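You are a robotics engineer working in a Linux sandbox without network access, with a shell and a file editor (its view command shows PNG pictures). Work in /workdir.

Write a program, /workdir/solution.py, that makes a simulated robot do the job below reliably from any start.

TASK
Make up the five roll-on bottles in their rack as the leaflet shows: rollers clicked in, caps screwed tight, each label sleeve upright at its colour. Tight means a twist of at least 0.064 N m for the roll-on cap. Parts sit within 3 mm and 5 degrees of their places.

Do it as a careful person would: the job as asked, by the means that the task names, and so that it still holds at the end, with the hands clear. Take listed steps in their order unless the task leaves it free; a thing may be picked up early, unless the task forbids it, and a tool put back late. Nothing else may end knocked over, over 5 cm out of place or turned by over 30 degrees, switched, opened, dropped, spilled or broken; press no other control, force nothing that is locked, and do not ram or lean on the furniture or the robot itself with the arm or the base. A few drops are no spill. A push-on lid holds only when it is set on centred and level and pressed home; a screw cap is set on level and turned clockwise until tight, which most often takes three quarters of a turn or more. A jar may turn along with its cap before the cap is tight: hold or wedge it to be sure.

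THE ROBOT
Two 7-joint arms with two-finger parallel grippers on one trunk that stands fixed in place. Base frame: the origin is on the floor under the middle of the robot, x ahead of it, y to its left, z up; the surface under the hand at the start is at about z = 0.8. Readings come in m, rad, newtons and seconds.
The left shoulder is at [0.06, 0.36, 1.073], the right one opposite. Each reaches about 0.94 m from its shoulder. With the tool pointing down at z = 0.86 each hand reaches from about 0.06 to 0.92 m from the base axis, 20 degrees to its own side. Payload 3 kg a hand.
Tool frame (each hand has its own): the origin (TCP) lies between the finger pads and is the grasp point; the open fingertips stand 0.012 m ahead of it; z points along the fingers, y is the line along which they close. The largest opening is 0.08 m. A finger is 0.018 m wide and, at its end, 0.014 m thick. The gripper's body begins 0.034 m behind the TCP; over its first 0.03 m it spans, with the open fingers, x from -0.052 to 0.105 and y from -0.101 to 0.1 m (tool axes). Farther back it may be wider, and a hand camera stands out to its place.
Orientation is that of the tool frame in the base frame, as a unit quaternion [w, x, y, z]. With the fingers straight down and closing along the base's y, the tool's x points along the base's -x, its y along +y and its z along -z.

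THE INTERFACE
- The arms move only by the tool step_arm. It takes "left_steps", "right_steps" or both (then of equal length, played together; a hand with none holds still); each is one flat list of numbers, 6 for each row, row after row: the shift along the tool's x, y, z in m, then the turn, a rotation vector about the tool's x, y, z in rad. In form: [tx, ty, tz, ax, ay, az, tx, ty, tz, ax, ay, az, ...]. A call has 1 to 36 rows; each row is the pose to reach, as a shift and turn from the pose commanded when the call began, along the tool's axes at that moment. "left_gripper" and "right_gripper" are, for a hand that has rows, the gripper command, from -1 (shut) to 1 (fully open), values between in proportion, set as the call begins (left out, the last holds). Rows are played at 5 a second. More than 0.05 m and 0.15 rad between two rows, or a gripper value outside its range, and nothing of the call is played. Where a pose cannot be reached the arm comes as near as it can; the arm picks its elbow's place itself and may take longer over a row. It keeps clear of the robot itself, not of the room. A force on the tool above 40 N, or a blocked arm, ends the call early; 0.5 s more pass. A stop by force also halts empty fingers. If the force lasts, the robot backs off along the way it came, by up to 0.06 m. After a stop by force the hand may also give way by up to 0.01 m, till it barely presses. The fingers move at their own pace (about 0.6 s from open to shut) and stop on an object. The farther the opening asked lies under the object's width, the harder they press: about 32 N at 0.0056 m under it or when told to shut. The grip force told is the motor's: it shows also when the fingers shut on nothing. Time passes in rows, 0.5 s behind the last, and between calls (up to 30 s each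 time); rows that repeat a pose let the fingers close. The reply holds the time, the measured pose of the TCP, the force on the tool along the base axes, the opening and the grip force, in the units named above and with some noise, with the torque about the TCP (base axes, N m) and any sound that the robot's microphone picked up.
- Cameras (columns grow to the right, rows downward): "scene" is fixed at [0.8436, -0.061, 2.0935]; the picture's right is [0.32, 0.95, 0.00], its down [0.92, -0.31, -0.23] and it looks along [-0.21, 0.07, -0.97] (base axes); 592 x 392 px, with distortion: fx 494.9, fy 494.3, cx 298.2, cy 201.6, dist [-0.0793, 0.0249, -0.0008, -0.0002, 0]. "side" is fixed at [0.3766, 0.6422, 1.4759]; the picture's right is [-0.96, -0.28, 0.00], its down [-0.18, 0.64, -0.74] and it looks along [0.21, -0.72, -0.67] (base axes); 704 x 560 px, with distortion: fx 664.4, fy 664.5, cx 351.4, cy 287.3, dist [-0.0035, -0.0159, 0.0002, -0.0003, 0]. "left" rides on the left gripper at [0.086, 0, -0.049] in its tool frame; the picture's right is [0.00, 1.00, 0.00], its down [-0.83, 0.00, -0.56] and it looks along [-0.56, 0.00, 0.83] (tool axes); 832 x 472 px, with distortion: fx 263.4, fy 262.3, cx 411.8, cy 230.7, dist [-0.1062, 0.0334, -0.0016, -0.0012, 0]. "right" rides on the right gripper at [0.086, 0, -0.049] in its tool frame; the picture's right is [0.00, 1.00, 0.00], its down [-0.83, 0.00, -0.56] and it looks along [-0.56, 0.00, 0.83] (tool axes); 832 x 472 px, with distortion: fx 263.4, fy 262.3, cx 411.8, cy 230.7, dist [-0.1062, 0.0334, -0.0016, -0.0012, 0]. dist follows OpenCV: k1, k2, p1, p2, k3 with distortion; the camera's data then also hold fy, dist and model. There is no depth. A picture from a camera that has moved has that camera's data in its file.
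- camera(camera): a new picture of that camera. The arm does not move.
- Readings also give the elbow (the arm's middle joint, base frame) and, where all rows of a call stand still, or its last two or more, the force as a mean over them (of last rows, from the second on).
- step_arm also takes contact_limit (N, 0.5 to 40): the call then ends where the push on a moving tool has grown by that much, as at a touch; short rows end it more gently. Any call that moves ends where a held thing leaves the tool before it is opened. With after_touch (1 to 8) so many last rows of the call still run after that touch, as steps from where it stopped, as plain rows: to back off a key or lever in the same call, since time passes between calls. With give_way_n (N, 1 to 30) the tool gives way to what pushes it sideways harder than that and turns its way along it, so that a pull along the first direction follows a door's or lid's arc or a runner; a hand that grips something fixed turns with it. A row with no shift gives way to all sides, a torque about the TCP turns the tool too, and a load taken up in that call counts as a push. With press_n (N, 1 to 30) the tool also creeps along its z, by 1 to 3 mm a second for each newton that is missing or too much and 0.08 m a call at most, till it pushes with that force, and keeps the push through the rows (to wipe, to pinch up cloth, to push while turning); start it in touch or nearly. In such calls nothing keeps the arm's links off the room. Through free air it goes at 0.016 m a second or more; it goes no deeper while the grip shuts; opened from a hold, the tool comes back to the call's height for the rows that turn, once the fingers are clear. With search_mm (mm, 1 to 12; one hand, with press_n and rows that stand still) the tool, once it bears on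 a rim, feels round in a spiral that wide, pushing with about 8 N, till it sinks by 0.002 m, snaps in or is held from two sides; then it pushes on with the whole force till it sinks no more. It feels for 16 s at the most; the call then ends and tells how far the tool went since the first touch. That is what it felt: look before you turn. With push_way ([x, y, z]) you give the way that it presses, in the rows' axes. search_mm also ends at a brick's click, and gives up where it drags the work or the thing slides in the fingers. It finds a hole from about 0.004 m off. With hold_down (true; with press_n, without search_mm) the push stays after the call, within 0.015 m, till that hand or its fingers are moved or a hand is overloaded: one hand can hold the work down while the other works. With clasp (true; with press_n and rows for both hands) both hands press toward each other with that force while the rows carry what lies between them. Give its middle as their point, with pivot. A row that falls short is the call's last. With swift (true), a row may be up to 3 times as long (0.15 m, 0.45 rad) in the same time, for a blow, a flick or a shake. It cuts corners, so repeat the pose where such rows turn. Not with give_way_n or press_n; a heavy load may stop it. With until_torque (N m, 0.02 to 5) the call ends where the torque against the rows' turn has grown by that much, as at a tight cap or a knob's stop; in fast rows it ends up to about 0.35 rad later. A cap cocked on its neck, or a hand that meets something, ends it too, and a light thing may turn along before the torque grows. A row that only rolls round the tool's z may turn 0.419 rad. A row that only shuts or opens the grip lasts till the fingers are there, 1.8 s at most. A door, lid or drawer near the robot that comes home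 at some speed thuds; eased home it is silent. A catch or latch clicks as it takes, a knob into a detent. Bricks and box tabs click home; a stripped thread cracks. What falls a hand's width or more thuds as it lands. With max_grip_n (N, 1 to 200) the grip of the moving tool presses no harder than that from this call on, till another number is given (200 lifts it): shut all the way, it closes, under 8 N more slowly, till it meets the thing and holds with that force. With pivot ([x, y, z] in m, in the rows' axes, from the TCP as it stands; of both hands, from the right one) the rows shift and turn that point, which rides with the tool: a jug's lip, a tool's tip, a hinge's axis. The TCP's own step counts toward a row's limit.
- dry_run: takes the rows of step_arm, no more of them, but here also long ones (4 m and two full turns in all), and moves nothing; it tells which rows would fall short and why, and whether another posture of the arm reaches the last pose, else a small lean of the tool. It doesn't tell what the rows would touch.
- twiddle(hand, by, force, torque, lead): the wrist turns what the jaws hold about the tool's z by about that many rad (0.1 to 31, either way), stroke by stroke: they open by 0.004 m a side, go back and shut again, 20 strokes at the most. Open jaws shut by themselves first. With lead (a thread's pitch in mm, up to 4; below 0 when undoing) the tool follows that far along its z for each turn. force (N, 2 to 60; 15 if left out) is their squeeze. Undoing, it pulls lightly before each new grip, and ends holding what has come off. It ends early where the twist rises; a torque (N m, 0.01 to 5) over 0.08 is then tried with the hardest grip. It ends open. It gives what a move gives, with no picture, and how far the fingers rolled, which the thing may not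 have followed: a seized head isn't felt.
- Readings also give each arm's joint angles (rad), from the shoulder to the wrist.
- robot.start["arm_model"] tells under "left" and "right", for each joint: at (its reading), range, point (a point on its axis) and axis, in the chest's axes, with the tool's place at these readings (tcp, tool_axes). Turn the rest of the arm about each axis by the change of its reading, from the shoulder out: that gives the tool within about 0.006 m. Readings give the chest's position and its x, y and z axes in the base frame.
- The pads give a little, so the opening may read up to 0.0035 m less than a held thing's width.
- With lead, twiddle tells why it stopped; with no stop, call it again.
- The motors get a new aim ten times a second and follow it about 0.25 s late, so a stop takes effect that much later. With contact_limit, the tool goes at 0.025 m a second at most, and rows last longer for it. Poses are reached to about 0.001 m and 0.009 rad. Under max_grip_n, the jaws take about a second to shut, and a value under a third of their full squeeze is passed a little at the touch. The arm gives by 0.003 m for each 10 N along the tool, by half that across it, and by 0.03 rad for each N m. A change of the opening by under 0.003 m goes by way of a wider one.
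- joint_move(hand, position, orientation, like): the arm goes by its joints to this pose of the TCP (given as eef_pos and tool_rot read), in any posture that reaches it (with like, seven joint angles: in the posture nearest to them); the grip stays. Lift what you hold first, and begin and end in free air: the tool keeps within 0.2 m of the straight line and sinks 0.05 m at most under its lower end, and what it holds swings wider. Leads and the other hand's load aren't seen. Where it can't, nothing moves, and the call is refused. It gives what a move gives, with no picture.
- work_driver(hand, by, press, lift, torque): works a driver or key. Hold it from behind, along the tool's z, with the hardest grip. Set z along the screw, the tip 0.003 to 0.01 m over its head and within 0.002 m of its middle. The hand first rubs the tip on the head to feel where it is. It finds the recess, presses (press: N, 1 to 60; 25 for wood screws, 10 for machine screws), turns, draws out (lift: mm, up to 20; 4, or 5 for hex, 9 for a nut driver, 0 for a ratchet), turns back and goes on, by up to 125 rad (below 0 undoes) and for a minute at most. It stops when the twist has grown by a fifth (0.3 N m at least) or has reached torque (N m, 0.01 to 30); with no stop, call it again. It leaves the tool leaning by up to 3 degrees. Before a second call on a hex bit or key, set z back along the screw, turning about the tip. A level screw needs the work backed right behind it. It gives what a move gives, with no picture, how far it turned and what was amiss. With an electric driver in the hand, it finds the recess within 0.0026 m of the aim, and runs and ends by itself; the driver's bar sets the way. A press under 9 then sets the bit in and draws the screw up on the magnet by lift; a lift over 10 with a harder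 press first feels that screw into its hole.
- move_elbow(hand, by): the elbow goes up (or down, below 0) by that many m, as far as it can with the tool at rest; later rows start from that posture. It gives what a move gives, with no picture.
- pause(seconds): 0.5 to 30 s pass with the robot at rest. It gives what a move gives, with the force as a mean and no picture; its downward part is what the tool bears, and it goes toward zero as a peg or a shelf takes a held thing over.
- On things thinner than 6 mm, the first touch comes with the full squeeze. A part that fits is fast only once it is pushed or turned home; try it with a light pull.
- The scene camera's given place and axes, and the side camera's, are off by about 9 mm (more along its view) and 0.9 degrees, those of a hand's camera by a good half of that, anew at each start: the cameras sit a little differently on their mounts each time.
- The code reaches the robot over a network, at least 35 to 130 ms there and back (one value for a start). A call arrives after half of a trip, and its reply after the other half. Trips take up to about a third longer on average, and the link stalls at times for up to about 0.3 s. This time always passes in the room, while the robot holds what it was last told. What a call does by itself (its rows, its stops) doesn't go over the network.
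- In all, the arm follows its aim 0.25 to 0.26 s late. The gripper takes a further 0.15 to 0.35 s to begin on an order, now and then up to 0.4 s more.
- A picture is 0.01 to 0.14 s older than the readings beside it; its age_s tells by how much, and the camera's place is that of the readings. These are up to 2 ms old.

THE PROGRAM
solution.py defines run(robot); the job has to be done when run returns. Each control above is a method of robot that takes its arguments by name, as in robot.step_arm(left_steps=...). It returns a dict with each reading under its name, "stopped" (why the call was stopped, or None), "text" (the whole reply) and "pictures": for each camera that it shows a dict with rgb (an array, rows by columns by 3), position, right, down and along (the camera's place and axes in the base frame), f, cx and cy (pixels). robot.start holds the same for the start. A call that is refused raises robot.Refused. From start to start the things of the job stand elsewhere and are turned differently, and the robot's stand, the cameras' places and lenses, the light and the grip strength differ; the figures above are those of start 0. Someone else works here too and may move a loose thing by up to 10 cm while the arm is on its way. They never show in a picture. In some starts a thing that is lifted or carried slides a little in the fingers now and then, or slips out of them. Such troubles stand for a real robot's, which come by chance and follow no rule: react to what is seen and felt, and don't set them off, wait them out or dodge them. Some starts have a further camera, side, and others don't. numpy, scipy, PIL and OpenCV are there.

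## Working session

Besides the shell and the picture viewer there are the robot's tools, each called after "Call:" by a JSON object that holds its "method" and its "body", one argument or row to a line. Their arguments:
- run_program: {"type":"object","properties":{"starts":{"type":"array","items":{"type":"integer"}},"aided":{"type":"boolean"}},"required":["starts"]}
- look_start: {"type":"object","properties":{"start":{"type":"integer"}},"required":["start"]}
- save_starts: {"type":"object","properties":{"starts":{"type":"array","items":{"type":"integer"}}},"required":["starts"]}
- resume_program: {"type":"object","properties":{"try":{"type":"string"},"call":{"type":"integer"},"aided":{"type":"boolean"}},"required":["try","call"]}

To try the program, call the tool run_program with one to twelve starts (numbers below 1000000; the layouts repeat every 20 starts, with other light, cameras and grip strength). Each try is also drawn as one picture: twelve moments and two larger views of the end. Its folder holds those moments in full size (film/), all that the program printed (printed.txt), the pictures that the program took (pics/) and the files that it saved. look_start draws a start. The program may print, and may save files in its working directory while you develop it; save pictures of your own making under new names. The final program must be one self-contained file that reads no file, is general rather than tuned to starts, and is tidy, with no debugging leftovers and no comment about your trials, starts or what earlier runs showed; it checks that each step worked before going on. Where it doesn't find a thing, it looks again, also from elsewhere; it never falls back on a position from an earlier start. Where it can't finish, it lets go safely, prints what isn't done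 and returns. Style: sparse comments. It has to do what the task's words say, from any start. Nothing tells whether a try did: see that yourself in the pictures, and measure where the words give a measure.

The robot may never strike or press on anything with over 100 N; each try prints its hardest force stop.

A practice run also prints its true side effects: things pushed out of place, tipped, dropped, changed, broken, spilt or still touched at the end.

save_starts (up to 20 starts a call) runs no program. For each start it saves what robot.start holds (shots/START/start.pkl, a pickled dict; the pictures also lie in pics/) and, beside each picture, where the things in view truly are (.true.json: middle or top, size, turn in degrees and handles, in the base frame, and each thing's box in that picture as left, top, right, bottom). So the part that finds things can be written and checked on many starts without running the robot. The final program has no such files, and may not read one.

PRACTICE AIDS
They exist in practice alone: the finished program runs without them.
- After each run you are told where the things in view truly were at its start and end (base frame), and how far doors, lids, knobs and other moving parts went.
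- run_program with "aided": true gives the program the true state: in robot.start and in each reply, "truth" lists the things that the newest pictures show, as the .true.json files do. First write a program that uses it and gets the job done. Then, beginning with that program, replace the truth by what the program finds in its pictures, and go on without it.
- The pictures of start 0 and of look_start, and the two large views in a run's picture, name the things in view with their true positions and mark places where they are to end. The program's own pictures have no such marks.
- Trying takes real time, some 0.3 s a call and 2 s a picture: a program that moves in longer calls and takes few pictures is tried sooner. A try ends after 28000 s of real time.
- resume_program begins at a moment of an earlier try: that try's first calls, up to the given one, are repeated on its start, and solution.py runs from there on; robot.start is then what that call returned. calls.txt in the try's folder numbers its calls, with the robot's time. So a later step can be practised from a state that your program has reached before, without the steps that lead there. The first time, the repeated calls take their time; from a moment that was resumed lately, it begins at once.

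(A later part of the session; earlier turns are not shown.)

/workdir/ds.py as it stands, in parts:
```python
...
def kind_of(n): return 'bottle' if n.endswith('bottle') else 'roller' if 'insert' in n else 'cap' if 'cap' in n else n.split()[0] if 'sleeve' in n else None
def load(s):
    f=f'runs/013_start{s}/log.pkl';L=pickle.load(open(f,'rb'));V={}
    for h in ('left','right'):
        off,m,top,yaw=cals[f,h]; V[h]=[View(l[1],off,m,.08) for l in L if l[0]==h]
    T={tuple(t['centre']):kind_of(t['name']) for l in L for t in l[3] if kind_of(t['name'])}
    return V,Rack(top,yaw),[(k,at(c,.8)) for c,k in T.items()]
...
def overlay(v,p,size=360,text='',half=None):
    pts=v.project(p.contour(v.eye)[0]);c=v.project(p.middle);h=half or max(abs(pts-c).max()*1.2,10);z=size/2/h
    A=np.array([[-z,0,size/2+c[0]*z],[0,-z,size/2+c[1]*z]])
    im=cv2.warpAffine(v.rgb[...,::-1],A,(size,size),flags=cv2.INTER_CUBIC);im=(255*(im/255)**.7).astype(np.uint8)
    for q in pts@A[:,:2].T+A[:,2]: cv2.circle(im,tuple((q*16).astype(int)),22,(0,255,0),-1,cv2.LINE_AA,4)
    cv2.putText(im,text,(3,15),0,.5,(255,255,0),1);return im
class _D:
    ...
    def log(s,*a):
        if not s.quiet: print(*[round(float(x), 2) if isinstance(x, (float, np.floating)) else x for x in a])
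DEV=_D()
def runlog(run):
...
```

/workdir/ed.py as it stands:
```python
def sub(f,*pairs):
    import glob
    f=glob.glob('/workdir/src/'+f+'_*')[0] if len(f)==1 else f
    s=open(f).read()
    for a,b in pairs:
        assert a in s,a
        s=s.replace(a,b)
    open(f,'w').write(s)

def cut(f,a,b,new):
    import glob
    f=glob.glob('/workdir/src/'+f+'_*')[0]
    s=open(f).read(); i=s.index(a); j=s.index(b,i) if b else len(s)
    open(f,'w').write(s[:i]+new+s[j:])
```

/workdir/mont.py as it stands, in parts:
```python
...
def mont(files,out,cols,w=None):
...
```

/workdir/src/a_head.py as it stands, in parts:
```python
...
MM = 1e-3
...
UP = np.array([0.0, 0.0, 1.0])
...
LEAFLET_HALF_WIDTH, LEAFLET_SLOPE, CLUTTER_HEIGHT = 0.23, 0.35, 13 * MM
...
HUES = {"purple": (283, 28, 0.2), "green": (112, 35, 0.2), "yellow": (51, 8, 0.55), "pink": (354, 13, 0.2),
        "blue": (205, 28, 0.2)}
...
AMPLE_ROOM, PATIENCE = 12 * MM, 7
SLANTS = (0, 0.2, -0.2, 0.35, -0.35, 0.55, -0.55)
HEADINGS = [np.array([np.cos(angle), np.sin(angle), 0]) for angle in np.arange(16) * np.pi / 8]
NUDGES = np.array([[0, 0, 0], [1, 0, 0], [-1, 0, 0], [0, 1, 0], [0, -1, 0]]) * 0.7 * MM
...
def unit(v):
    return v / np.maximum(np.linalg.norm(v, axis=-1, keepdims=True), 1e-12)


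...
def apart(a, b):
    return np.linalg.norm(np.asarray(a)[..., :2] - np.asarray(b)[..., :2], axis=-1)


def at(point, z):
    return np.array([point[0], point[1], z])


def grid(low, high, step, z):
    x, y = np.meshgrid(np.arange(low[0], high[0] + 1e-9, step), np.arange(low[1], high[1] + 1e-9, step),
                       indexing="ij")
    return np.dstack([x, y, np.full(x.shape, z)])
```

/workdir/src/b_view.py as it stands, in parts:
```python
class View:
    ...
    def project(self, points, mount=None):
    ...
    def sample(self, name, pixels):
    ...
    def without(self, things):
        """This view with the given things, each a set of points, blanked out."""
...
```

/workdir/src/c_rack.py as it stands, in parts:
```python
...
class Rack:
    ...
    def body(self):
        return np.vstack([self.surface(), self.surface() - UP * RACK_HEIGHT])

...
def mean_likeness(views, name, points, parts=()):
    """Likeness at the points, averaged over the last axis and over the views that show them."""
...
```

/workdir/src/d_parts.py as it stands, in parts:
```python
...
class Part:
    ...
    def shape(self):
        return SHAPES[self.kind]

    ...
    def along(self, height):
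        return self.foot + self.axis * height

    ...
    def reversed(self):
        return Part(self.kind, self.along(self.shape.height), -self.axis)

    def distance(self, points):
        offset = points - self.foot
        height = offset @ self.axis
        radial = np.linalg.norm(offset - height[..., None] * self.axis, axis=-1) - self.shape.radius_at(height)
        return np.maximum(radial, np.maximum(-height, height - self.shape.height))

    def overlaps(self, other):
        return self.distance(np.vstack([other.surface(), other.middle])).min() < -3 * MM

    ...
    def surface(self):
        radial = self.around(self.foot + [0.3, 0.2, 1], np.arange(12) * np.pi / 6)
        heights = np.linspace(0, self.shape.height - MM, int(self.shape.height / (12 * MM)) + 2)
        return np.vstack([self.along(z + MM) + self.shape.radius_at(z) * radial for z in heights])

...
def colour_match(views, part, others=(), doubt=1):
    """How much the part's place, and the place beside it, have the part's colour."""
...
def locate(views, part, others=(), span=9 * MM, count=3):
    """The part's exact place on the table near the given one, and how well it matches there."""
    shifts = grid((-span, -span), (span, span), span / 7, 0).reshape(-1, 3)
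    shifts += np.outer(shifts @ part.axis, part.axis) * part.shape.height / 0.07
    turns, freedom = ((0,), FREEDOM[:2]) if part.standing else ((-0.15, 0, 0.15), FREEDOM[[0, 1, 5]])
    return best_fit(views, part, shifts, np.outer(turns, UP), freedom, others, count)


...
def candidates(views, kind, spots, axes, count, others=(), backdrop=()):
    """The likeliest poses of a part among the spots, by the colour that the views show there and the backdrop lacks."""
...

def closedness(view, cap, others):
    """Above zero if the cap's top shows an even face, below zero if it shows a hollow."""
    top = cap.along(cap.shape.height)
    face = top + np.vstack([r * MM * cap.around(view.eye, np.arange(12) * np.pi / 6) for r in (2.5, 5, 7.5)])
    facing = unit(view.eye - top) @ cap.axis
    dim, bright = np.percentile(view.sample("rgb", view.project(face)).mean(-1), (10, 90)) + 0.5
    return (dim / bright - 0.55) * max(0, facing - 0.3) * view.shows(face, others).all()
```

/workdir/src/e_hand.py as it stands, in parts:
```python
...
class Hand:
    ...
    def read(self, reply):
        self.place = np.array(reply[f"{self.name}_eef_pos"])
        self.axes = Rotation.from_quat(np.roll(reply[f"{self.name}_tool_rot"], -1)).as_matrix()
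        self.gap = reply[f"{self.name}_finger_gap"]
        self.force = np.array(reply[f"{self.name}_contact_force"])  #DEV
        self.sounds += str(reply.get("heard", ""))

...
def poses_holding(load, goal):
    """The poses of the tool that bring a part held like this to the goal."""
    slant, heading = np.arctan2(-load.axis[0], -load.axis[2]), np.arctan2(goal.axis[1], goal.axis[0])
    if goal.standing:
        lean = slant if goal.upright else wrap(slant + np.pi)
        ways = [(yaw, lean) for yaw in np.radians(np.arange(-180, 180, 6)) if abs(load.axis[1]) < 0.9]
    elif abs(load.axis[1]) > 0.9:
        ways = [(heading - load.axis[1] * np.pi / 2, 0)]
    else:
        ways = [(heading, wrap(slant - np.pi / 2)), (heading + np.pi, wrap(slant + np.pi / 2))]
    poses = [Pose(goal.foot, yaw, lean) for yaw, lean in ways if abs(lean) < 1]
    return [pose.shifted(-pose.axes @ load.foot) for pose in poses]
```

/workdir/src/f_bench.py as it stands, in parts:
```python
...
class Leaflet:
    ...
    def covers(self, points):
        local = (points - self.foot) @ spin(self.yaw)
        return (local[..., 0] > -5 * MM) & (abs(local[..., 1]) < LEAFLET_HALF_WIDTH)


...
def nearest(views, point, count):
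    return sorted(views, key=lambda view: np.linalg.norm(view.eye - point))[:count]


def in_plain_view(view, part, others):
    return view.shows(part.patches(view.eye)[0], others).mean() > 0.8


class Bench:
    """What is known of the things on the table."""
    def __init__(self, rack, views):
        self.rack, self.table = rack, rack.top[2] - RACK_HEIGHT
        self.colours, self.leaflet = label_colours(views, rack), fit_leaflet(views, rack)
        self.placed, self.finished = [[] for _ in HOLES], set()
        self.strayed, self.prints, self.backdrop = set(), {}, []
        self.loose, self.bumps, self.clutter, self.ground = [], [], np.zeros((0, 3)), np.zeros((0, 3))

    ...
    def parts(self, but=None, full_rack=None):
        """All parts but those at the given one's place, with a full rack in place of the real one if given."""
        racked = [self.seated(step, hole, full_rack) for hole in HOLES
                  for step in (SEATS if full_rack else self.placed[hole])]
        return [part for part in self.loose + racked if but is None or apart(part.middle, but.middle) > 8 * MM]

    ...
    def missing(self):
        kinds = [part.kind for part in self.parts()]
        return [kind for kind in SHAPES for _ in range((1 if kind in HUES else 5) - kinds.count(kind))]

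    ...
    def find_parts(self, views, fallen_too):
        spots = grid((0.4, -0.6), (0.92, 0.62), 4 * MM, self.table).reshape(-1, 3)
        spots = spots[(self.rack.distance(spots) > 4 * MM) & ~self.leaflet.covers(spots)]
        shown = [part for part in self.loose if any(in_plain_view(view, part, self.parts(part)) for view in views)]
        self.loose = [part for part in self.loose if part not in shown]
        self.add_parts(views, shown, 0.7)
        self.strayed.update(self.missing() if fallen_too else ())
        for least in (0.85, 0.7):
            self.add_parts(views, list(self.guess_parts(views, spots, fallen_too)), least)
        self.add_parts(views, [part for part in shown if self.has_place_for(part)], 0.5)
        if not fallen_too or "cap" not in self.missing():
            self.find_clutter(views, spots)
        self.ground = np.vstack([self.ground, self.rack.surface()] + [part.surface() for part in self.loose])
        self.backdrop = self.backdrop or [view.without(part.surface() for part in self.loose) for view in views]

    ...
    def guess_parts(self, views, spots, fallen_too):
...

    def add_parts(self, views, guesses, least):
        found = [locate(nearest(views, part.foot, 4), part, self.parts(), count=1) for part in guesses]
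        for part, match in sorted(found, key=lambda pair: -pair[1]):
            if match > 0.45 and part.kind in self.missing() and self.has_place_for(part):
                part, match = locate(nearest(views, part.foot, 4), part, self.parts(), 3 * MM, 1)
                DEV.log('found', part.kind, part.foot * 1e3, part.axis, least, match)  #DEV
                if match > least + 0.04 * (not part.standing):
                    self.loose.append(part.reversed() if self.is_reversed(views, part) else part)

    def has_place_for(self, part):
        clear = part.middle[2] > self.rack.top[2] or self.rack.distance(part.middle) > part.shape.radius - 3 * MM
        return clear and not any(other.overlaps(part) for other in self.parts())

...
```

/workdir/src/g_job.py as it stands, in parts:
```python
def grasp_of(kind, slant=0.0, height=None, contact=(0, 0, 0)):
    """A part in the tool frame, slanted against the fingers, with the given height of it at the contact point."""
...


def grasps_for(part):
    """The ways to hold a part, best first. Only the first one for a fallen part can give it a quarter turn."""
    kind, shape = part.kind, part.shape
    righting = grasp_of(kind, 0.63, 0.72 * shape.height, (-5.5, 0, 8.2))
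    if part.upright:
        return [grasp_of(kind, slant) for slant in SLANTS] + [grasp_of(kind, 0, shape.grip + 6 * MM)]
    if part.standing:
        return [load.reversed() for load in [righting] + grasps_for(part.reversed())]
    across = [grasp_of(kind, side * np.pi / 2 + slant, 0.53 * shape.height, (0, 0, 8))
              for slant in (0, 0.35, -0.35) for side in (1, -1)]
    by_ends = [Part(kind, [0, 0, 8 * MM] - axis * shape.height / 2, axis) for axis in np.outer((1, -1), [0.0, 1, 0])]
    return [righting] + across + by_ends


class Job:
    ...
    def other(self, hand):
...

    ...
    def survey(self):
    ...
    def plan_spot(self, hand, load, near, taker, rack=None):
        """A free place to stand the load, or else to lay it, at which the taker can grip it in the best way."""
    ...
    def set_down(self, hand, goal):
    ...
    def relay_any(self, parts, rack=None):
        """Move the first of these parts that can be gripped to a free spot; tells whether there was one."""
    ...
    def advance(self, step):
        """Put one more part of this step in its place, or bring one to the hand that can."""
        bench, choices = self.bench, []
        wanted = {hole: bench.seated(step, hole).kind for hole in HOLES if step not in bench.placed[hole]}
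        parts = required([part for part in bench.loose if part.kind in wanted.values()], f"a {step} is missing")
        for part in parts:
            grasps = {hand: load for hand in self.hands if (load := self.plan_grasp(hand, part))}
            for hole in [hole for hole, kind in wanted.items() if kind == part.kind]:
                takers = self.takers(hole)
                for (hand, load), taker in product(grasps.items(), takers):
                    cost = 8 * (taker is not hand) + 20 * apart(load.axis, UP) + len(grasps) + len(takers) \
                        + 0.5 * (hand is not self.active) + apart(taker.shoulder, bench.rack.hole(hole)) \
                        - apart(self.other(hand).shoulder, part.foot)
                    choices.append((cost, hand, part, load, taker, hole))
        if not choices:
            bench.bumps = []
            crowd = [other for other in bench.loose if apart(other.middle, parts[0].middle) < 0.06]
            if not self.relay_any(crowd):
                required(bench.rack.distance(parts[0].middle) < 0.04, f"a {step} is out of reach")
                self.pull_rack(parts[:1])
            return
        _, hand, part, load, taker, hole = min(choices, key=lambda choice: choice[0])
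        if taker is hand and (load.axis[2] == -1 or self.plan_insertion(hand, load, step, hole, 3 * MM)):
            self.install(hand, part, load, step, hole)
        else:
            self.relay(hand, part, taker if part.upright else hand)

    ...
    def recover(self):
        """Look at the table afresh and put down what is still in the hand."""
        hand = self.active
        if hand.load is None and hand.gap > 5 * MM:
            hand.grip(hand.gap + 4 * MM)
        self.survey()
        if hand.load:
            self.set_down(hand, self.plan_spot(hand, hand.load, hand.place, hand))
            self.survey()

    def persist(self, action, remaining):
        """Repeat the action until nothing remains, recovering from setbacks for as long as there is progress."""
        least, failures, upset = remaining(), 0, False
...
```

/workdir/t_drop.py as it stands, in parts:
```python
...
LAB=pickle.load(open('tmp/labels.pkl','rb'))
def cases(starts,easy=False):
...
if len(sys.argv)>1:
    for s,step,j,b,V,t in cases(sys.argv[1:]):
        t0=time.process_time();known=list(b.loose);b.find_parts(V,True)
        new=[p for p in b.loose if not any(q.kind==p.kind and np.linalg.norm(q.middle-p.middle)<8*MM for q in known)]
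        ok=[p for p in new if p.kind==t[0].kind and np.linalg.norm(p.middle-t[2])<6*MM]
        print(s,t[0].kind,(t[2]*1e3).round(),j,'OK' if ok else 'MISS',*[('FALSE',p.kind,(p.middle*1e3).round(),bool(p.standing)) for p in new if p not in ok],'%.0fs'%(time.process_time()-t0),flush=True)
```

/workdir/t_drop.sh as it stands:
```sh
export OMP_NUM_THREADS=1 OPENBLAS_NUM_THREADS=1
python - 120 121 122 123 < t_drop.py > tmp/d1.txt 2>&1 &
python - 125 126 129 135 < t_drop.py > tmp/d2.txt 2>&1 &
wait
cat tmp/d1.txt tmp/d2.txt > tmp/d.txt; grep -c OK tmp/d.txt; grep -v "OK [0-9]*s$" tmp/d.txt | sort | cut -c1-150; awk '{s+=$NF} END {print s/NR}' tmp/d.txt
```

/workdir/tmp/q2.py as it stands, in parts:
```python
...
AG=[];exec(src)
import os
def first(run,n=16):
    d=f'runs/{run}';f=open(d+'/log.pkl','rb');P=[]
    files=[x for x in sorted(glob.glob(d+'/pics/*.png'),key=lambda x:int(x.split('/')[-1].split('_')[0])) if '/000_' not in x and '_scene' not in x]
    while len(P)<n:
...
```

```bash
cd /workdir && python - <<'EOF'
exec(open('ed.py').read())
cut('g',"    across = [grasp_of(","    return [righting] + across",'''    across = [grasp_of(kind, side * np.pi / 2 + slant, share * shape.height, (0, 0, 8))
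              for share, slant, side in product((0.53, 0.8, 0.25), LOW_SLANTS, (1, -1))]
    by_ends = [Part(kind, np.array([x, 0, 8]) * MM - axis * shape.height / 2, axis)
               for x, axis in product((0, 5.5, -5.5), np.outer((1, -1), [0.0, 1, 0]))]
''')
sub('a',("SLANTS = (0, 0.2, -0.2, 0.35, -0.35, 0.55, -0.55)\n","SLANTS, LOW_SLANTS = (0, 0.2, -0.2, 0.35, -0.35, 0.55, -0.55), (0, 0.35, -0.35, 0.65, -0.65)\n"))
sub('e',("ways = [(heading - load.axis[1] * np.pi / 2, 0)]","ways = [(heading - load.axis[1] * np.pi / 2, lean) for lean in LOW_SLANTS]"))
sub('g',("crowd = [other for other in bench.loose if apart(other.middle, parts[0].middle) < 0.06]",
"crowd = sorted(bench.loose, key=lambda other: apart(other.middle, parts[0].middle))\n            crowd = [other for other in crowd if apart(other.middle, parts[0].surface()).min() < 0.04]"))
EOF
cat tmp/dres.txt; OMP_NUM_THREADS=1 timeout 570 python - 2 4 8 9 10 30 41 46 47 49 60 101 < t_plan2.py | cut -c1-140;  OMP_NUM_THREADS=1 timeout 300 python - 121 122 125 < t_plan.py
```

```text
2 bottle roll 0 [188.   3.] rack 23 tray 169 ok 2 []  5s
4 bottle roll 0 [194.  41.] rack 49 tray 199 ok 1 []  2s
8 roller roll 0 [-83. -64.] rack 20 tray 71 ok 2 []  6s
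9 roller top 0 [ 25. -14.] rack 0 tray 124 FAIL 0 [] {'the rack is out of reach.': 7} 20s
10 roller roll 0 [181.  18.] rack 39 tray 203 FAIL 0 [] {'a roller is out of reach.': 7} 7s
30 sleeve roll 0 [-95. -52.] rack 0 tray 63 FAIL 0 [] {'the rack is out of reach.': 7} 13s
41 roller roll 0 [ -73. -145.] rack 103 tray 2 FAIL 0 [] {'a roller is out of reach.': 7} 12s
46 roller roll 0 [ -18. -175.] rack 130 tray 1 ok 1 []  1s
47 roller top 0 [ -8. -26.] rack 0 tray 168 FAIL 3 [(52, 9)] {'a roller is out of reach.': 6} 38s
49 cap roll 0 [ -78. -137.] rack 87 tray 2 FAIL 1 [] {'a cap is out of reach.': 7} 17s
60 sleeve roll 0 [-149.   33.] rack 1 tray 177 ok 1 [(26, 19)]  12s
101 bottle roll 0 [-201.   36.] rack 38 tray 189 ok 1 []  4s
121 cap [590.   5. 812.] 90 ok 4 []  9s
121 cap [624.  20. 812.] 90 ok 3 []  5s
122 bottle [587.  53. 812.] 90 ok 2 []  6s
122 roller [647. -27. 808.] 90 ok 2 []  12s
122 roller [704.  23. 837.] 127 FAIL 0 [] {'the rack is out of reach.': 7} 23s
125 bottle [663.   0. 812.] 90 ok 3 []  15s
125 roller [677. -89. 808.] 90 FAIL 1 [] {'the rack is out of reach.': 7} 15s
```

```bash
cd /workdir && cat tmp/dres.txt; cat > tmp/q3.py <<'EOF'
import sys;sys.argv=sys.argv[:1]
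exec(open('t_drop.py').read())
ims=[]
W={(125,665),(126,637),(121,589)}
for s,step,j,b,V,t in cases([121,125,126]):
    if (s,round(t[2][0]*1e3)) in W and step!='sleeve' and (s==126 or (s,j) in ((121,0),(125,1))):
        p=t[0];sp=grid(p.middle-.02,p.middle+.02,4*MM,b.table).reshape(-1,3);sp=sp[cKDTree(b.clutter).query(sp)[0]>CLUTTER_HEIGHT+MM]
        M=[v.without([q.surface() for q in b.parts()]+[b.rack.body()]) for v in V]
        for g in candidates(M,p.kind,sp,HEADINGS,2,backdrop=b.backdrop):
            N=nearest(V,g.foot,4);f,m=locate(N,g,b.parts(),count=1);f2,m2=locate(N,f,b.parts(),3*MM,1);f3,m3=locate(N,g,b.parts(),count=4)
            print(s,j,(g.middle-t[2])*1e3,'%.2f %.2f %.2f'%(m,m2,m3),(f2.middle-t[2])*1e3,(f3.middle-t[2])*1e3,np.round(colour_match(N,f2,b.parts()),2),b.has_place_for(f))
            ims+=[overlay(N[0],g,200,half=55),overlay(N[0],f2,200,half=55),overlay(N[0],f3,200,half=55)]
mont(ims,'tmp/w.png',6,200)
EOF
python - < tmp/q3.py
```

```text
121 0 [-2.75  0.09  0.4 ] 0.48 0.85 0.40 [1.37 0.23 0.4 ] [-3.59  0.11  0.4 ] [0.97 0.51] True
121 0 [-2.75  8.09  0.4 ] 0.46 0.73 0.45 [ 1.43 -0.27  0.4 ] [-4.4   8.26  0.4 ] [0.97 0.39] True
125 1 [ -9.69 -10.91   0.3 ] 0.65 0.58 0.60 [-8.06  0.53  0.3 ] [ -8.74 -11.71   0.3 ] [0.95 0.64] False
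125 1 [-5.69 21.09  0.3 ] 0.56 0.74 0.48 [-2.08  1.09  0.3 ] [-5.45 20.96  0.3 ] [0.76 0.64] False
126 0 [-3.52 20.12  0.3 ] 0.68 0.65 0.90 [-3.71  1.08  0.3 ] [ 2.2  15.84  0.3 ] [0.78 0.48] False
126 0 [ 0.48 12.12  0.3 ] 0.75 0.66 0.75 [-1.92  7.91  0.3 ] [-3.96  0.73  0.3 ] [0.71 0.44] False
126 1 [-3.52 20.12  0.3 ] 0.53 0.59 0.91 [-0.78 10.06  0.3 ] [ 2.47 15.2   0.3 ] [0.76 0.49] False
126 1 [-7.52  0.12  0.3 ] 0.66 0.61 0.66 [-1.52  1.41  0.3 ] [0.66 1.1  0.3 ] [0.69 0.48] False
126 2 [-3.52 20.12  0.3 ] 0.68 0.62 0.95 [-1.7   2.17  0.3 ] [ 2.46 15.74  0.3 ] [0.73 0.43] False
126 2 [ 0.48 12.12  0.3 ] 0.91 0.77 0.91 [0.67 4.96 0.3 ] [-0.64  0.45  0.3 ] [0.71 0.41] False
```

View /workdir/tmp/w.png

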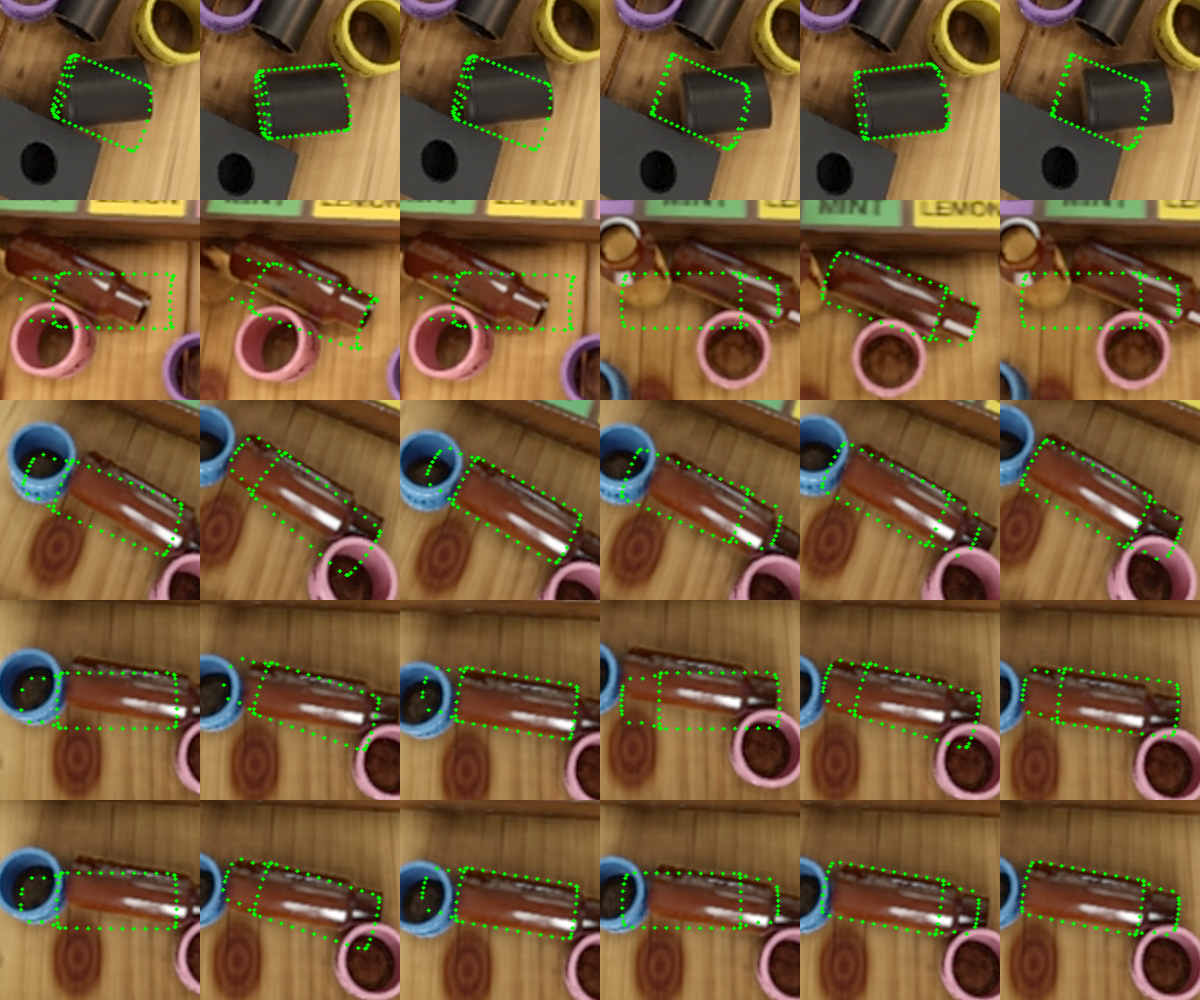

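```bash
cd /workdir && cat tmp/dres.txt; pkill -f "python - 12"; python - <<'EOF'
exec(open('ed.py').read())
cut('f',"    def add_parts(","                DEV.log('found'",'''    def refit(self, views, part, match):
        """Fit a lying part afresh, either way round, for as long as its match improves."""
        fits = [locate(nearest(views, part.foot, 4), way, self.parts()) for way in (part, part.reversed())]
        found, better = best_first((way, fit * (0.8 + 0.2 * self.has_place_for(way))) for way, fit in fits)[0]
        return self.refit(views, found, better) if better > match + 0.02 else (part, match)

    def add_parts(self, views, guesses, least):
        fits = best_first(locate(nearest(views, part.foot, 4), part, self.parts(), count=1) for part in guesses)
        lying = [part for part, match in fits if match > 0.4 and not part.standing]
        fits = [fit for fit in fits if fit[0].standing] + [self.refit(views, part, 0) for part in lying[:8]]
        for part, match in best_first(fits):
            if match > 0.45 and part.kind in self.missing() and self.has_place_for(part):
                if part.standing:
                    part, match = locate(nearest(views, part.foot, 4), part, self.parts(), 3 * MM, 1)
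''')
sub('f',("def in_plain_view(",'''def best_first(fits):
    return sorted(fits, key=lambda fit: -fit[1])


def in_plain_view('''),("list(self.guess_parts(views, spots, fallen_too))","self.guess_parts(views, spots, fallen_too)"))
sub('t_drop.py',("    for s,step,j,b,V,t in cases(sys.argv[1:]):\n","    import os\n    for s,step,j,b,V,t in cases(sys.argv[1:]):\n        if os.environ.get('ONLY') and str(round(t[2][0]*1e3)) not in os.environ['ONLY'].split(): continue\n"),
("'OK' if ok else 'MISS',","*[('%.1f'%(np.linalg.norm(p.middle-t[2])*1e3),'%.1f'%(p.axis@t[0].axis)) for p in ok],'OK' if ok else 'MISS',"))
EOF
ONLY="589 665 637 587 660" timeout 570 bash t_drop.sh; cat tmp/d.txt
```

```text
22
33.9259
121 cap [589.   5. 812.] 0 ('1.3', '-1.0') OK 34s
121 cap [589.   5. 812.] 1 ('1.1', '-1.0') OK 63s
121 cap [589.   5. 812.] 2 ('1.2', '-1.0') OK 31s
122 bottle [587.  53. 812.] 0 ('0.6', '1.0') OK 24s
122 bottle [587.  53. 812.] 1 ('0.4', '1.0') OK 24s
122 bottle [587.  53. 812.] 2 ('0.5', '1.0') OK 27s
125 bottle [665.  -1. 812.] 0 ('0.6', '1.0') OK 31s
125 bottle [665.  -1. 812.] 1 ('0.4', '1.0') OK 34s
125 bottle [665.  -1. 812.] 2 ('0.6', '1.0') OK 29s
125 purple [637. -99. 815.] 0 ('0.7', '1.0') OK 18s
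125 purple [637. -99. 815.] 1 ('0.4', '1.0') OK 23s
125 purple [637. -99. 815.] 2 ('0.5', '-1.0') OK 22s
126 bottle [637. 162. 812.] 0 MISS 76s
126 bottle [637. 162. 812.] 1 MISS ('FALSE', 'bottle', array([612., 189., 812.]), False) 50s
126 bottle [637. 162. 812.] 2 MISS 49s
129 bottle [660. 262. 812.] 0 ('0.9', '1.0') OK 28s
129 bottle [660. 262. 812.] 1 ('0.7', '1.0') OK 27s
129 bottle [660. 262. 812.] 2 ('0.7', '1.0') OK 27s
135 roller [598. -99. 808.] 2 OK ('FALSE', 'roller', array([749.,  48., 836.]), False) 21s
135 roller [ 590. -192.  808.] 2 OK ('FALSE', 'roller', array([749.,  48., 836.]), False) 21s
135 roller [649.  98. 809.] 2 MISS ('FALSE', 'roller', array([749.,  48., 836.]), False) 22s
135 cap [ 574. -114.  816.] 0 OK 43s
135 cap [ 644. -228.  812.] 0 OK 26s
135 cap [ 574. -114.  816.] 1 MISS 30s
135 cap [ 644. -228.  812.] 1 OK 16s
135 cap [ 574. -114.  816.] 2 OK ('FALSE', 'roller', array([743., 113., 836.]), False) 69s
135 cap [ 644. -228.  812.] 2 OK ('FALSE', 'roller', array([743., 113., 836.]), False) 51sgrep: tmp/d.txt: binary file matches
```

```bash
cd /workdir && pgrep -fa python; cat > tmp/q3.py <<'EOF'
import sys;sys.argv=sys.argv[:1]
exec(open('t_drop.py').read())
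refit=Bench.refit
def r2(s,V,p,m):
    o=refit(s,V,p,m)
    if m==0: print('   ',(p.middle*1e3).round(),'->',(o[0].middle*1e3).round(),o[0].axis,'%.2f'%o[1],s.has_place_for(o[0]),[(q.kind,(q.foot*1e3).round(),round(q.distance(o[0].surface()).min()*1e3,1)) for q in s.parts() if q.overlaps(o[0])])
    return o
Bench.refit=r2
for s,step,j,b,V,t in cases([126]):
    if step=='bottle' and j==2: b.find_parts(V,True);print([(x['name'][:5],x['centre']) for x in pickle.load(open('runs/035_start126/truth_bottle.pkl','rb')) if 'sleeve' in x['name']]);break
Bench.refit=refit
for s,step,j,b,V,t in cases([135],True):
    if step=='cap' and t[3]==180:
        sp=grid((0.4, -0.6), (0.92, 0.62), 4 * MM, b.table).reshape(-1, 3);sp=sp[(b.rack.distance(sp) > 4 * MM) & ~b.leaflet.covers(sp)]
        print([(p.foot[:2]*1e3).round() for p in candidates(V,'cap',sp,[UP],6,b.parts())],locate(nearest(V,t[2],4),t[0].reversed(),b.parts())[1],t[0])
EOF
python - < tmp/q3.py
```

```text
    [639. 178. 812.] -> [639. 178. 812.] [0.15 0.99 0.  ] 0.73 False [('blue', array([639., 213., 800.]), np.float64(-11.3))]
    [636. 163. 812.] -> [637. 163. 812.] [-0.18 -0.98  0.  ] 0.75 False [('pink', array([617., 132., 800.]), np.float64(-9.6))]
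    [638. 168. 812.] -> [638. 168. 812.] [-0.16 -0.99  0.  ] 0.67 False [('pink', array([617., 132., 800.]), np.float64(-6.5)), ('blue', array([639., 213., 800.]), np.float64(-3.6))]
    [610. 190. 812.] -> [610. 190. 812.] [1. 0. 0.] 0.69 True []
    [633. 162. 812.] -> [638. 167. 812.] [-0.16 -0.99  0.  ] 0.67 False [('pink', array([617., 132., 800.]), np.float64(-7.4))]
    [586. 157. 812.] -> [585. 159. 812.] [ 0.01 -1.    0.  ] 0.67 True []
    [635. 185. 812.] -> [637. 163. 812.] [-0.18 -0.98  0.  ] 0.74 False [('pink', array([617., 132., 800.]), np.float64(-9.6))]
    [633. 163. 812.] -> [638. 169. 812.] [-0.15 -0.99  0.  ] 0.68 False [('pink', array([617., 132., 800.]), np.float64(-6.0)), ('blue', array([639., 213., 800.]), np.float64(-3.9))]
    [639. 178. 812.] -> [639. 178. 812.] [0.15 0.99 0.  ] 0.73 False [('blue', array([639., 213., 800.]), np.float64(-11.3))]
    [636. 163. 812.] -> [637. 163. 812.] [-0.18 -0.98  0.  ] 0.75 False [('pink', array([617., 132., 800.]), np.float64(-9.6))]
    [638. 168. 812.] -> [638. 168. 812.] [-0.16 -0.99  0.  ] 0.67 False [('pink', array([617., 132., 800.]), np.float64(-6.5)), ('blue', array([639., 213., 800.]), np.float64(-3.6))]
    [610. 190. 812.] -> [610. 190. 812.] [1. 0. 0.] 0.69 True []
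    [633. 162. 812.] -> [638. 167. 812.] [-0.16 -0.99  0.  ] 0.67 False [('pink', array([617., 132., 800.]), np.float64(-7.4))]
    [586. 157. 812.] -> [585. 159. 812.] [ 0.01 -1.    0.  ] 0.67 True []
    [635. 185. 812.] -> [637. 163. 812.] [-0.18 -0.98  0.  ] 0.74 False [('pink', array([617., 132., 800.]), np.float64(-9.6))]
    [633. 163. 812.] -> [638. 169. 812.] [-0.15 -0.99  0.  ] 0.68 False [('pink', array([617., 132., 800.]), np.float64(-6.0)), ('blue', array([639., 213., 800.]), np.float64(-3.9))]
[('purpl', [0.631, 0.077, 0.813]), ('green', [0.681, 0.291, 0.813]), ('yello', [0.637, -0.022, 0.813]), ('pink ', [0.609, 0.134, 0.813]), ('blue ', [0.639, 0.212, 0.813])]
```

```bash
cd /workdir && cat > tmp/q3.py <<'EOF'
import sys;sys.argv=sys.argv[:1]
exec(open('t_drop.py').read())
for s,step,j,b,V,t in cases([135]):
    if step=='cap' and t[3]==180:
        sp=grid((0.4, -0.6), (0.92, 0.62), 4 * MM, b.table).reshape(-1, 3);sp=sp[(b.rack.distance(sp) > 4 * MM) & ~b.leaflet.covers(sp)]
        M=[v.without([q.surface() for q in b.parts()]+[b.rack.body()]) for v in V]
        print([(p.foot[:2]*1e3).round() for p in candidates(V,'cap',sp,[UP],6,b.parts())],locate(nearest(V,t[2],4),t[0].reversed(),b.parts())[1])
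        print('   ',[(p.foot[:2]*1e3).round() for p in candidates(M,'cap',sp,[UP],6,backdrop=b.backdrop)])
for s,step,j,b,V,t in cases([129,135]):
    if step=='roller' and round(t[2][0]*1e3) in (685,649):
        ring=np.array(HEADINGS)*6*MM+UP*12*MM
        print(s,j,[(p.kind,round(float(mean_likeness([v for v in V if unit(v.eye-p.foot)[2]>.92],'roller',p.foot+ring)),2)) for p in b.loose if p.kind in HUES])
EOF
python - < tmp/q3.py
```

```text
[array([ 572., -116.]), array([560.,  88.]), array([ 640., -232.]), array([ 736., -196.]), array([632., 152.]), array([564., -72.])] 0.817099567099567
    [array([ 572., -116.]), array([ 568., -136.]), array([780.,  28.]), array([692., -12.]), array([780., -44.]), array([ 868., -220.])]
[array([ 572., -112.]), array([ 640., -220.]), array([ 736., -196.]), array([400., 292.]), array([608., 160.]), array([556.,  88.])] 0.6931089743589743
    [array([ 572., -116.]), array([ 432., -308.]), array([400., 292.]), array([ 432., -272.]), array([436., 284.]), array([460., 328.])]
[array([ 572., -112.]), array([ 640., -228.]), array([ 736., -196.]), array([552.,  88.]), array([628., -24.]), array([552., -88.])] 0.7499999999999999
    [array([ 572., -116.]), array([692.,  -8.]), array([ 572., -136.]), array([584.,  40.]), array([628., -48.])]
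129 0 [('blue', 0.06), ('green', 0.0), ('pink', 0.08), ('yellow', 0.0), ('purple', 0.0), ('green', 0.0), ('blue', 0.06)]
129 1 [('blue', 0.02), ('green', 0.0), ('pink', 0.02), ('yellow', 0.0), ('purple', 0.0), ('green', 0.0), ('blue', 0.05)]
129 2 [('blue', 0.04), ('green', 0.0), ('pink', 0.01), ('yellow', 0.0), ('purple', 0.0), ('green', 0.0), ('blue', 0.09)]
135 0 [('blue', 0.15), ('purple', 0.0), ('pink', 0.0), ('green', 0.0), ('yellow', 0.0), ('blue', 0.22)]
135 1 [('blue', 0.18), ('purple', 0.0), ('pink', 0.0), ('green', 0.0), ('yellow', 0.0), ('blue', 0.28)]
135 2 [('blue', 0.15), ('purple', 0.0), ('pink', 0.0), ('green', 0.0), ('yellow', 0.0), ('blue', 0.3)]
```

```bash
cd /workdir && cat > tmp/q3.py <<'EOF'
import sys;sys.argv=sys.argv[:1]
exec(open('t_drop.py').read())
ims=[];N=[]
for s in (120,121,122,123,125,126,129,135):
    run=f'035_start{s}';P,S=runlog(run);U,L=LAB[run,'roller']
    T=[t for t in pickle.load(open(f'runs/{run}/truth_roller.pkl','rb'))]
    for n,p in U:
        V=P[p-7:p+1]
        for t in T:
            if 'sleeve' in t['name']:
                q=Part(kind_of(t['name']),at(t['centre'],.8));full=any('insert' in u['name'] and apart(u['centre'],t['centre'])<.01 for u in T)
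                v=max(V,key=lambda v:unit(v.eye-q.foot)[2]);ring=q.along(15*MM)+np.array(HEADINGS)*4*MM
                c=v.sample('rgb',v.project(ring)).mean(0)
                r=[unit(v.eye-q.foot)[2],mean_likeness([v],'roller',ring),mean_likeness([v],'grey',ring),c.min()/c.max()]
                if full: print(s,np.array(r));ims.append(overlay(v,q,150))
                else: N.append(r)
print(np.percentile(N,[0,10,50,90,97,100],axis=0).T)
EOF
python - < tmp/q3.py
```

```text
126 [0.97 0.71 0.52 0.82]
126 [0.97 0.78 0.68 0.81]
126 [0.97 0.75 0.65 0.82]
129 [0.98 0.39 0.96 0.77]
129 [0.98 0.49 0.95 0.73]
129 [0.98 0.53 0.95 0.75]
135 [0.99 0.44 0.97 0.85]
135 [0.99 0.5  0.95 0.86]
135 [0.99 0.64 0.97 0.82]
[[0.83 0.87 0.97 1.   1.   1.  ]
 [0.   0.   0.   0.   0.   0.  ]
 [0.   0.   0.34 0.86 0.96 0.97]
 [ nan  nan  nan  nan  nan  nan]]<stdin>:14: RuntimeWarning: invalid value encountered in scalar divide
```

```bash
cd /workdir && python - <<'EOF'
exec(open('ed.py').read())
sub('d',("def closedness(",'''def holds_roller(views, sleeve):
    overhead = max(views, key=lambda view: unit(view.eye - sleeve.middle)[2])
    return mean_likeness([overhead], "roller", sleeve.middle + UP * 2 * MM + np.array(HEADINGS) * 4 * MM) > 0.15


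def closedness('''))
sub('f',("self.strayed, self.prints, self.backdrop = set(), {}, []","self.strayed, self.prints, self.backdrop, self.hideouts = set(), {}, [], []"),
('''        if not fallen_too or "cap" not in''','''        self.hideouts = [part for part in self.loose
                         if part.kind in HUES and "roller" in self.missing() and holds_roller(views, part)]
        if not fallen_too or "cap" not in'''),
('"""Fit a lying part afresh','"""Fit a part afresh'),
('''        lying = [part for part, match in fits if match > 0.4 and not part.standing]
        fits = [fit for fit in fits if fit[0].standing] + [self.refit(views, part, 0) for part in lying[:8]]
''','''        unsure = [part for part, match in fits if match > 0.4 and (not part.standing or part.kind in self.strayed & {"cap"})]
        fits = [fit for fit in fits if fit[0].standing] + [self.refit(views, part, 0) for part in unsure[:8]]
'''))
sub('g',('''            self.set_down(hand, self.plan_spot(hand, hand.load, hand.place, hand))
            self.survey()
''','''            self.set_down(hand, self.plan_spot(hand, hand.load, hand.place, hand))
            self.survey()
        if self.relay_any(self.bench.hideouts):
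            self.survey()
'''),('"""Look at the table afresh and put down what is still in the hand."""','"""Look at the table afresh, put down what is still in the hand and lift a sleeve off a fallen roller."""'))
EOF
sed -n '/def find_parts/,/def has_place_for/p' src/f_bench.py
```

```text
    def find_parts(self, views, fallen_too):
        spots = grid((0.4, -0.6), (0.92, 0.62), 4 * MM, self.table).reshape(-1, 3)
        spots = spots[(self.rack.distance(spots) > 4 * MM) & ~self.leaflet.covers(spots)]
        shown = [part for part in self.loose if any(in_plain_view(view, part, self.parts(part)) for view in views)]
        self.loose = [part for part in self.loose if part not in shown]
        self.add_parts(views, shown, 0.7)
        self.strayed.update(self.missing() if fallen_too else ())
        for least in (0.85, 0.7):
            self.add_parts(views, self.guess_parts(views, spots, fallen_too), least)
        self.add_parts(views, [part for part in shown if self.has_place_for(part)], 0.5)
        self.hideouts = [part for part in self.loose
                         if part.kind in HUES and "roller" in self.missing() and holds_roller(views, part)]
        if not fallen_too or "cap" not in self.missing():
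            self.find_clutter(views, spots)
        self.ground = np.vstack([self.ground, self.rack.surface()] + [part.surface() for part in self.loose])
        self.backdrop = self.backdrop or [view.without(part.surface() for part in self.loose) for view in views]

    def find_clutter(self, views, spots):
        for height in (CLUTTER_HEIGHT, 2 * MM):
            spots = spots[mean_likeness(views, "grey", spots[:, None] + UP * height, self.parts()) > 0.7]
        tops = spots + UP * CLUTTER_HEIGHT
        for part in self.loose:
            tops = tops[part.distance(tops) > 6 * MM]
        self.clutter = (tops + grid((-3 * MM, -3 * MM), (3 * MM, 3 * MM), 6 * MM, 0)[:, :, None]).reshape(-1, 3)

    def guess_parts(self, views, spots, fallen_too):
        for kind, count in Counter(self.missing()).items():
            yield from candidates(views, kind, spots, [UP], 4 + 2 * count, self.parts())
            if fallen_too:
                known = [part.surface() for part in self.parts()]
                bare = spots[cKDTree(self.clutter).query(spots)[0] > CLUTTER_HEIGHT + MM]
                yield from candidates([view.without(known + [self.rack.body()]) for view in views], kind, bare,
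                                      HEADINGS, 30, backdrop=self.backdrop)
                for axes in ([UP], HEADINGS):
                    yield from candidates([view.without(known) for view in views], kind, self.rack.surface(), axes, 20)

    def refit(self, views, part, match):
        """Fit a part afresh, either way round, for as long as its match improves."""
        fits = [locate(nearest(views, part.foot, 4), way, self.parts()) for way in (part, part.reversed())]
        found, better = best_first((way, fit * (0.8 + 0.2 * self.has_place_for(way))) for way, fit in fits)[0]
        return self.refit(views, found, better) if better > match + 0.02 else (part, match)

    def add_parts(self, views, guesses, least):
        fits = best_first(locate(nearest(views, part.foot, 4), part, self.parts(), count=1) for part in guesses)
        unsure = [part for part, match in fits if match > 0.4 and (not part.standing or part.kind in self.strayed & {"cap"})]
        fits = [fit for fit in fits if fit[0].standing] + [self.refit(views, part, 0) for part in unsure[:8]]
        for part, match in best_first(fits):
            if match > 0.45 and part.kind in self.missing() and self.has_place_for(part):
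                if part.standing:
                    part, match = locate(nearest(views, part.foot, 4), part, self.parts(), 3 * MM, 1)
                DEV.log('found', part.kind, part.foot * 1e3, part.axis, least, match)  #DEV
                if match > least + 0.04 * (not part.standing):
                    self.loose.append(part.reversed() if self.is_reversed(views, part) else part)

    def has_place_for(self, part):
```

```bash
cd /workdir && cat > tmp/q6.py <<'EOF'
import sys;A=sys.argv[1:];sys.argv=sys.argv[:1]
exec(open('t_drop.py').read())
for s in A:
    seen=set()
    for s,step,j,b,V,t in cases([s],True):
        if step=='sleeve' or (step,j) in seen: continue
        seen.add((step,j));b.loose=b.loose+[t[0]];b.strayed={step}
        b.loose=[p for i,p in enumerate(b.loose) if not any(q.kind==p.kind and apart(q.middle,p.middle)<.02 for q in b.loose[i+1:])]
        n=len(b.loose);b.missing=lambda:[step]*(len(b.loose)==n);got=[];DEV.log=lambda *a:got.append(a)
        sp=grid((0.4,-0.6),(0.92,0.62),4*MM,b.table).reshape(-1,3);sp=sp[(b.rack.distance(sp)>4*MM)&~b.leaflet.covers(sp)]
        b.add_parts(V,b.guess_parts(V,sp,True),.66)
        for p in b.loose[n:]:
            print(s,j,p.kind,(p.middle*1e3).round(),int(p.standing),'m %.2f old %.2f'%(got[-1][-1],locate(nearest(b.backdrop,p.foot,4),p,(),3*MM,1)[1]),'plain',sum(in_plain_view(v,p,b.parts(p)) for v in V),np.round(colour_match(V,p,b.parts(p)),2),np.round(colour_match(b.backdrop,p),2),flush=True)
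            cv2.imwrite(f'tmp/fp_{s}_{step}_{j}.png',overlay(nearest(V,p.foot,1)[0],p,180,f'{s} {step} {j}',half=40))
    print(s,len(seen))
EOF
rm -f tmp/fp_*; export OMP_NUM_THREADS=1 OPENBLAS_NUM_THREADS=1
(timeout 570 python - 120 121 122 123 < tmp/q6.py > tmp/d1.txt 2>&1 & timeout 570 python - 135 129 125 126 < tmp/q6.py > tmp/d2.txt 2>&1 & wait); cat tmp/d1.txt tmp/d2.txt
```

```text
120 0 bottle [585. -13. 812.] 0 m 0.78 old 0.23 plain 4 [0.45 0.13] [0.18 0.04]
120 1 bottle [415. 305. 812.] 0 m 0.73 old 0.00 plain 1 [0.39 0.1 ] [0. 0.]
120 1 roller [678. -40. 836.] 0 m 0.72 old 0.64 plain 5 [0.56 0.05] [0.58 0.02]
120 6
121 0 bottle [586.  70. 812.] 0 m 0.76 old 0.01 plain 4 [0.3  0.05] [0.04 0.  ]
121 1 bottle [ 425. -414.  812.] 0 m 0.85 old 0.00 plain 0 [0.74 0.49] [0. 0.]
121 1 roller [765. 217. 836.] 0 m 0.84 old 0.55 plain 2 [0.73 0.45] [0.95 0.68]
121 2 roller [767. 154. 836.] 0 m 1.11 old 0.54 plain 2 [0.63 0.46] [0.94 0.72]
121 6
122 0 bottle [585. -16. 812.] 0 m 0.71 old 0.21 plain 4 [0.42 0.04] [0.17 0.08]
122 1 bottle [ 485. -548.  812.] 0 m 0.88 old 0.24 plain 1 [0.65 0.12] [0.09 0.1 ]
122 3
123 0 bottle [517. -42. 812.] 0 m 0.71 old 0.00 plain 6 [0.48 0.17] [0.   0.41]
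123 2 bottle [541.  55. 812.] 0 m 0.79 old 0.96 plain 1 [0.72 0.  ] [0.67 0.  ]
123 0 roller [ 904. -172.  808.] 0 m 0.80 old 0.09 plain 5 [0.4  0.22] [0.09 0.06]
123 1 roller [ 901. -171.  808.] 0 m 0.74 old 0.02 plain 4 [0.38 0.17] [0.05 0.06]
123 2 roller [848. -97. 812.] 1 m 0.74 old 0.57 plain 6 [0.91 0.57] [0.91 0.58]
123 6
135 0 roller [462. 519. 808.] 0 m 0.83 old 0.00 plain 0 [0.92 0.55] [0.   0.25]
135 1 roller [753. -74. 840.] 1 m 0.72 old 0.51 plain 2 [0.61 0.51] [0.73 0.79]
135 2 roller [751.  49. 836.] 0 m 0.97 old 0.64 plain 3 [0.62 0.21] [0.59 0.47]
135 0 cap [775.  77. 812.] 0 m 0.73 old 0.22 plain 3 [0.38 0.15] [0.16 0.18]
135 1 cap [779.  92. 812.] 0 m 0.71 old 0.32 plain 1 [0.45 0.24] [0.08 0.18]
135 2 cap [748.  94. 840.] 0 m 0.72 old 0.26 plain 0 [0.36 0.37] [0.17 0.09]
135 6
129 1 bottle [ 504. -517.  834.] 1 m 0.71 old 0.00 plain 1 [0.73 0.08] [0. 0.]
129 0 roller [727.  74. 840.] 1 m 0.68 old 0.11 plain 5 [0.75 0.29] [0.11 0.12]
129 1 roller [794. 230. 840.] 1 m 0.88 old 0.20 plain 2 [0.71 0.66] [0.48 0.62]
129 9
125 0 bottle [ 479. -519.  812.] 0 m 0.73 old 0.23 plain 0 [0.46 0.29] [0.27 0.31]
125 0 roller [467. 518. 808.] 0 m 0.88 old 0.00 plain 0 [0.9  0.33] [0.   0.18]
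125 2 roller [692. -76. 836.] 0 m 0.70 old 0.62 plain 8 [0.66 0.  ] [0.66 0.03]
```

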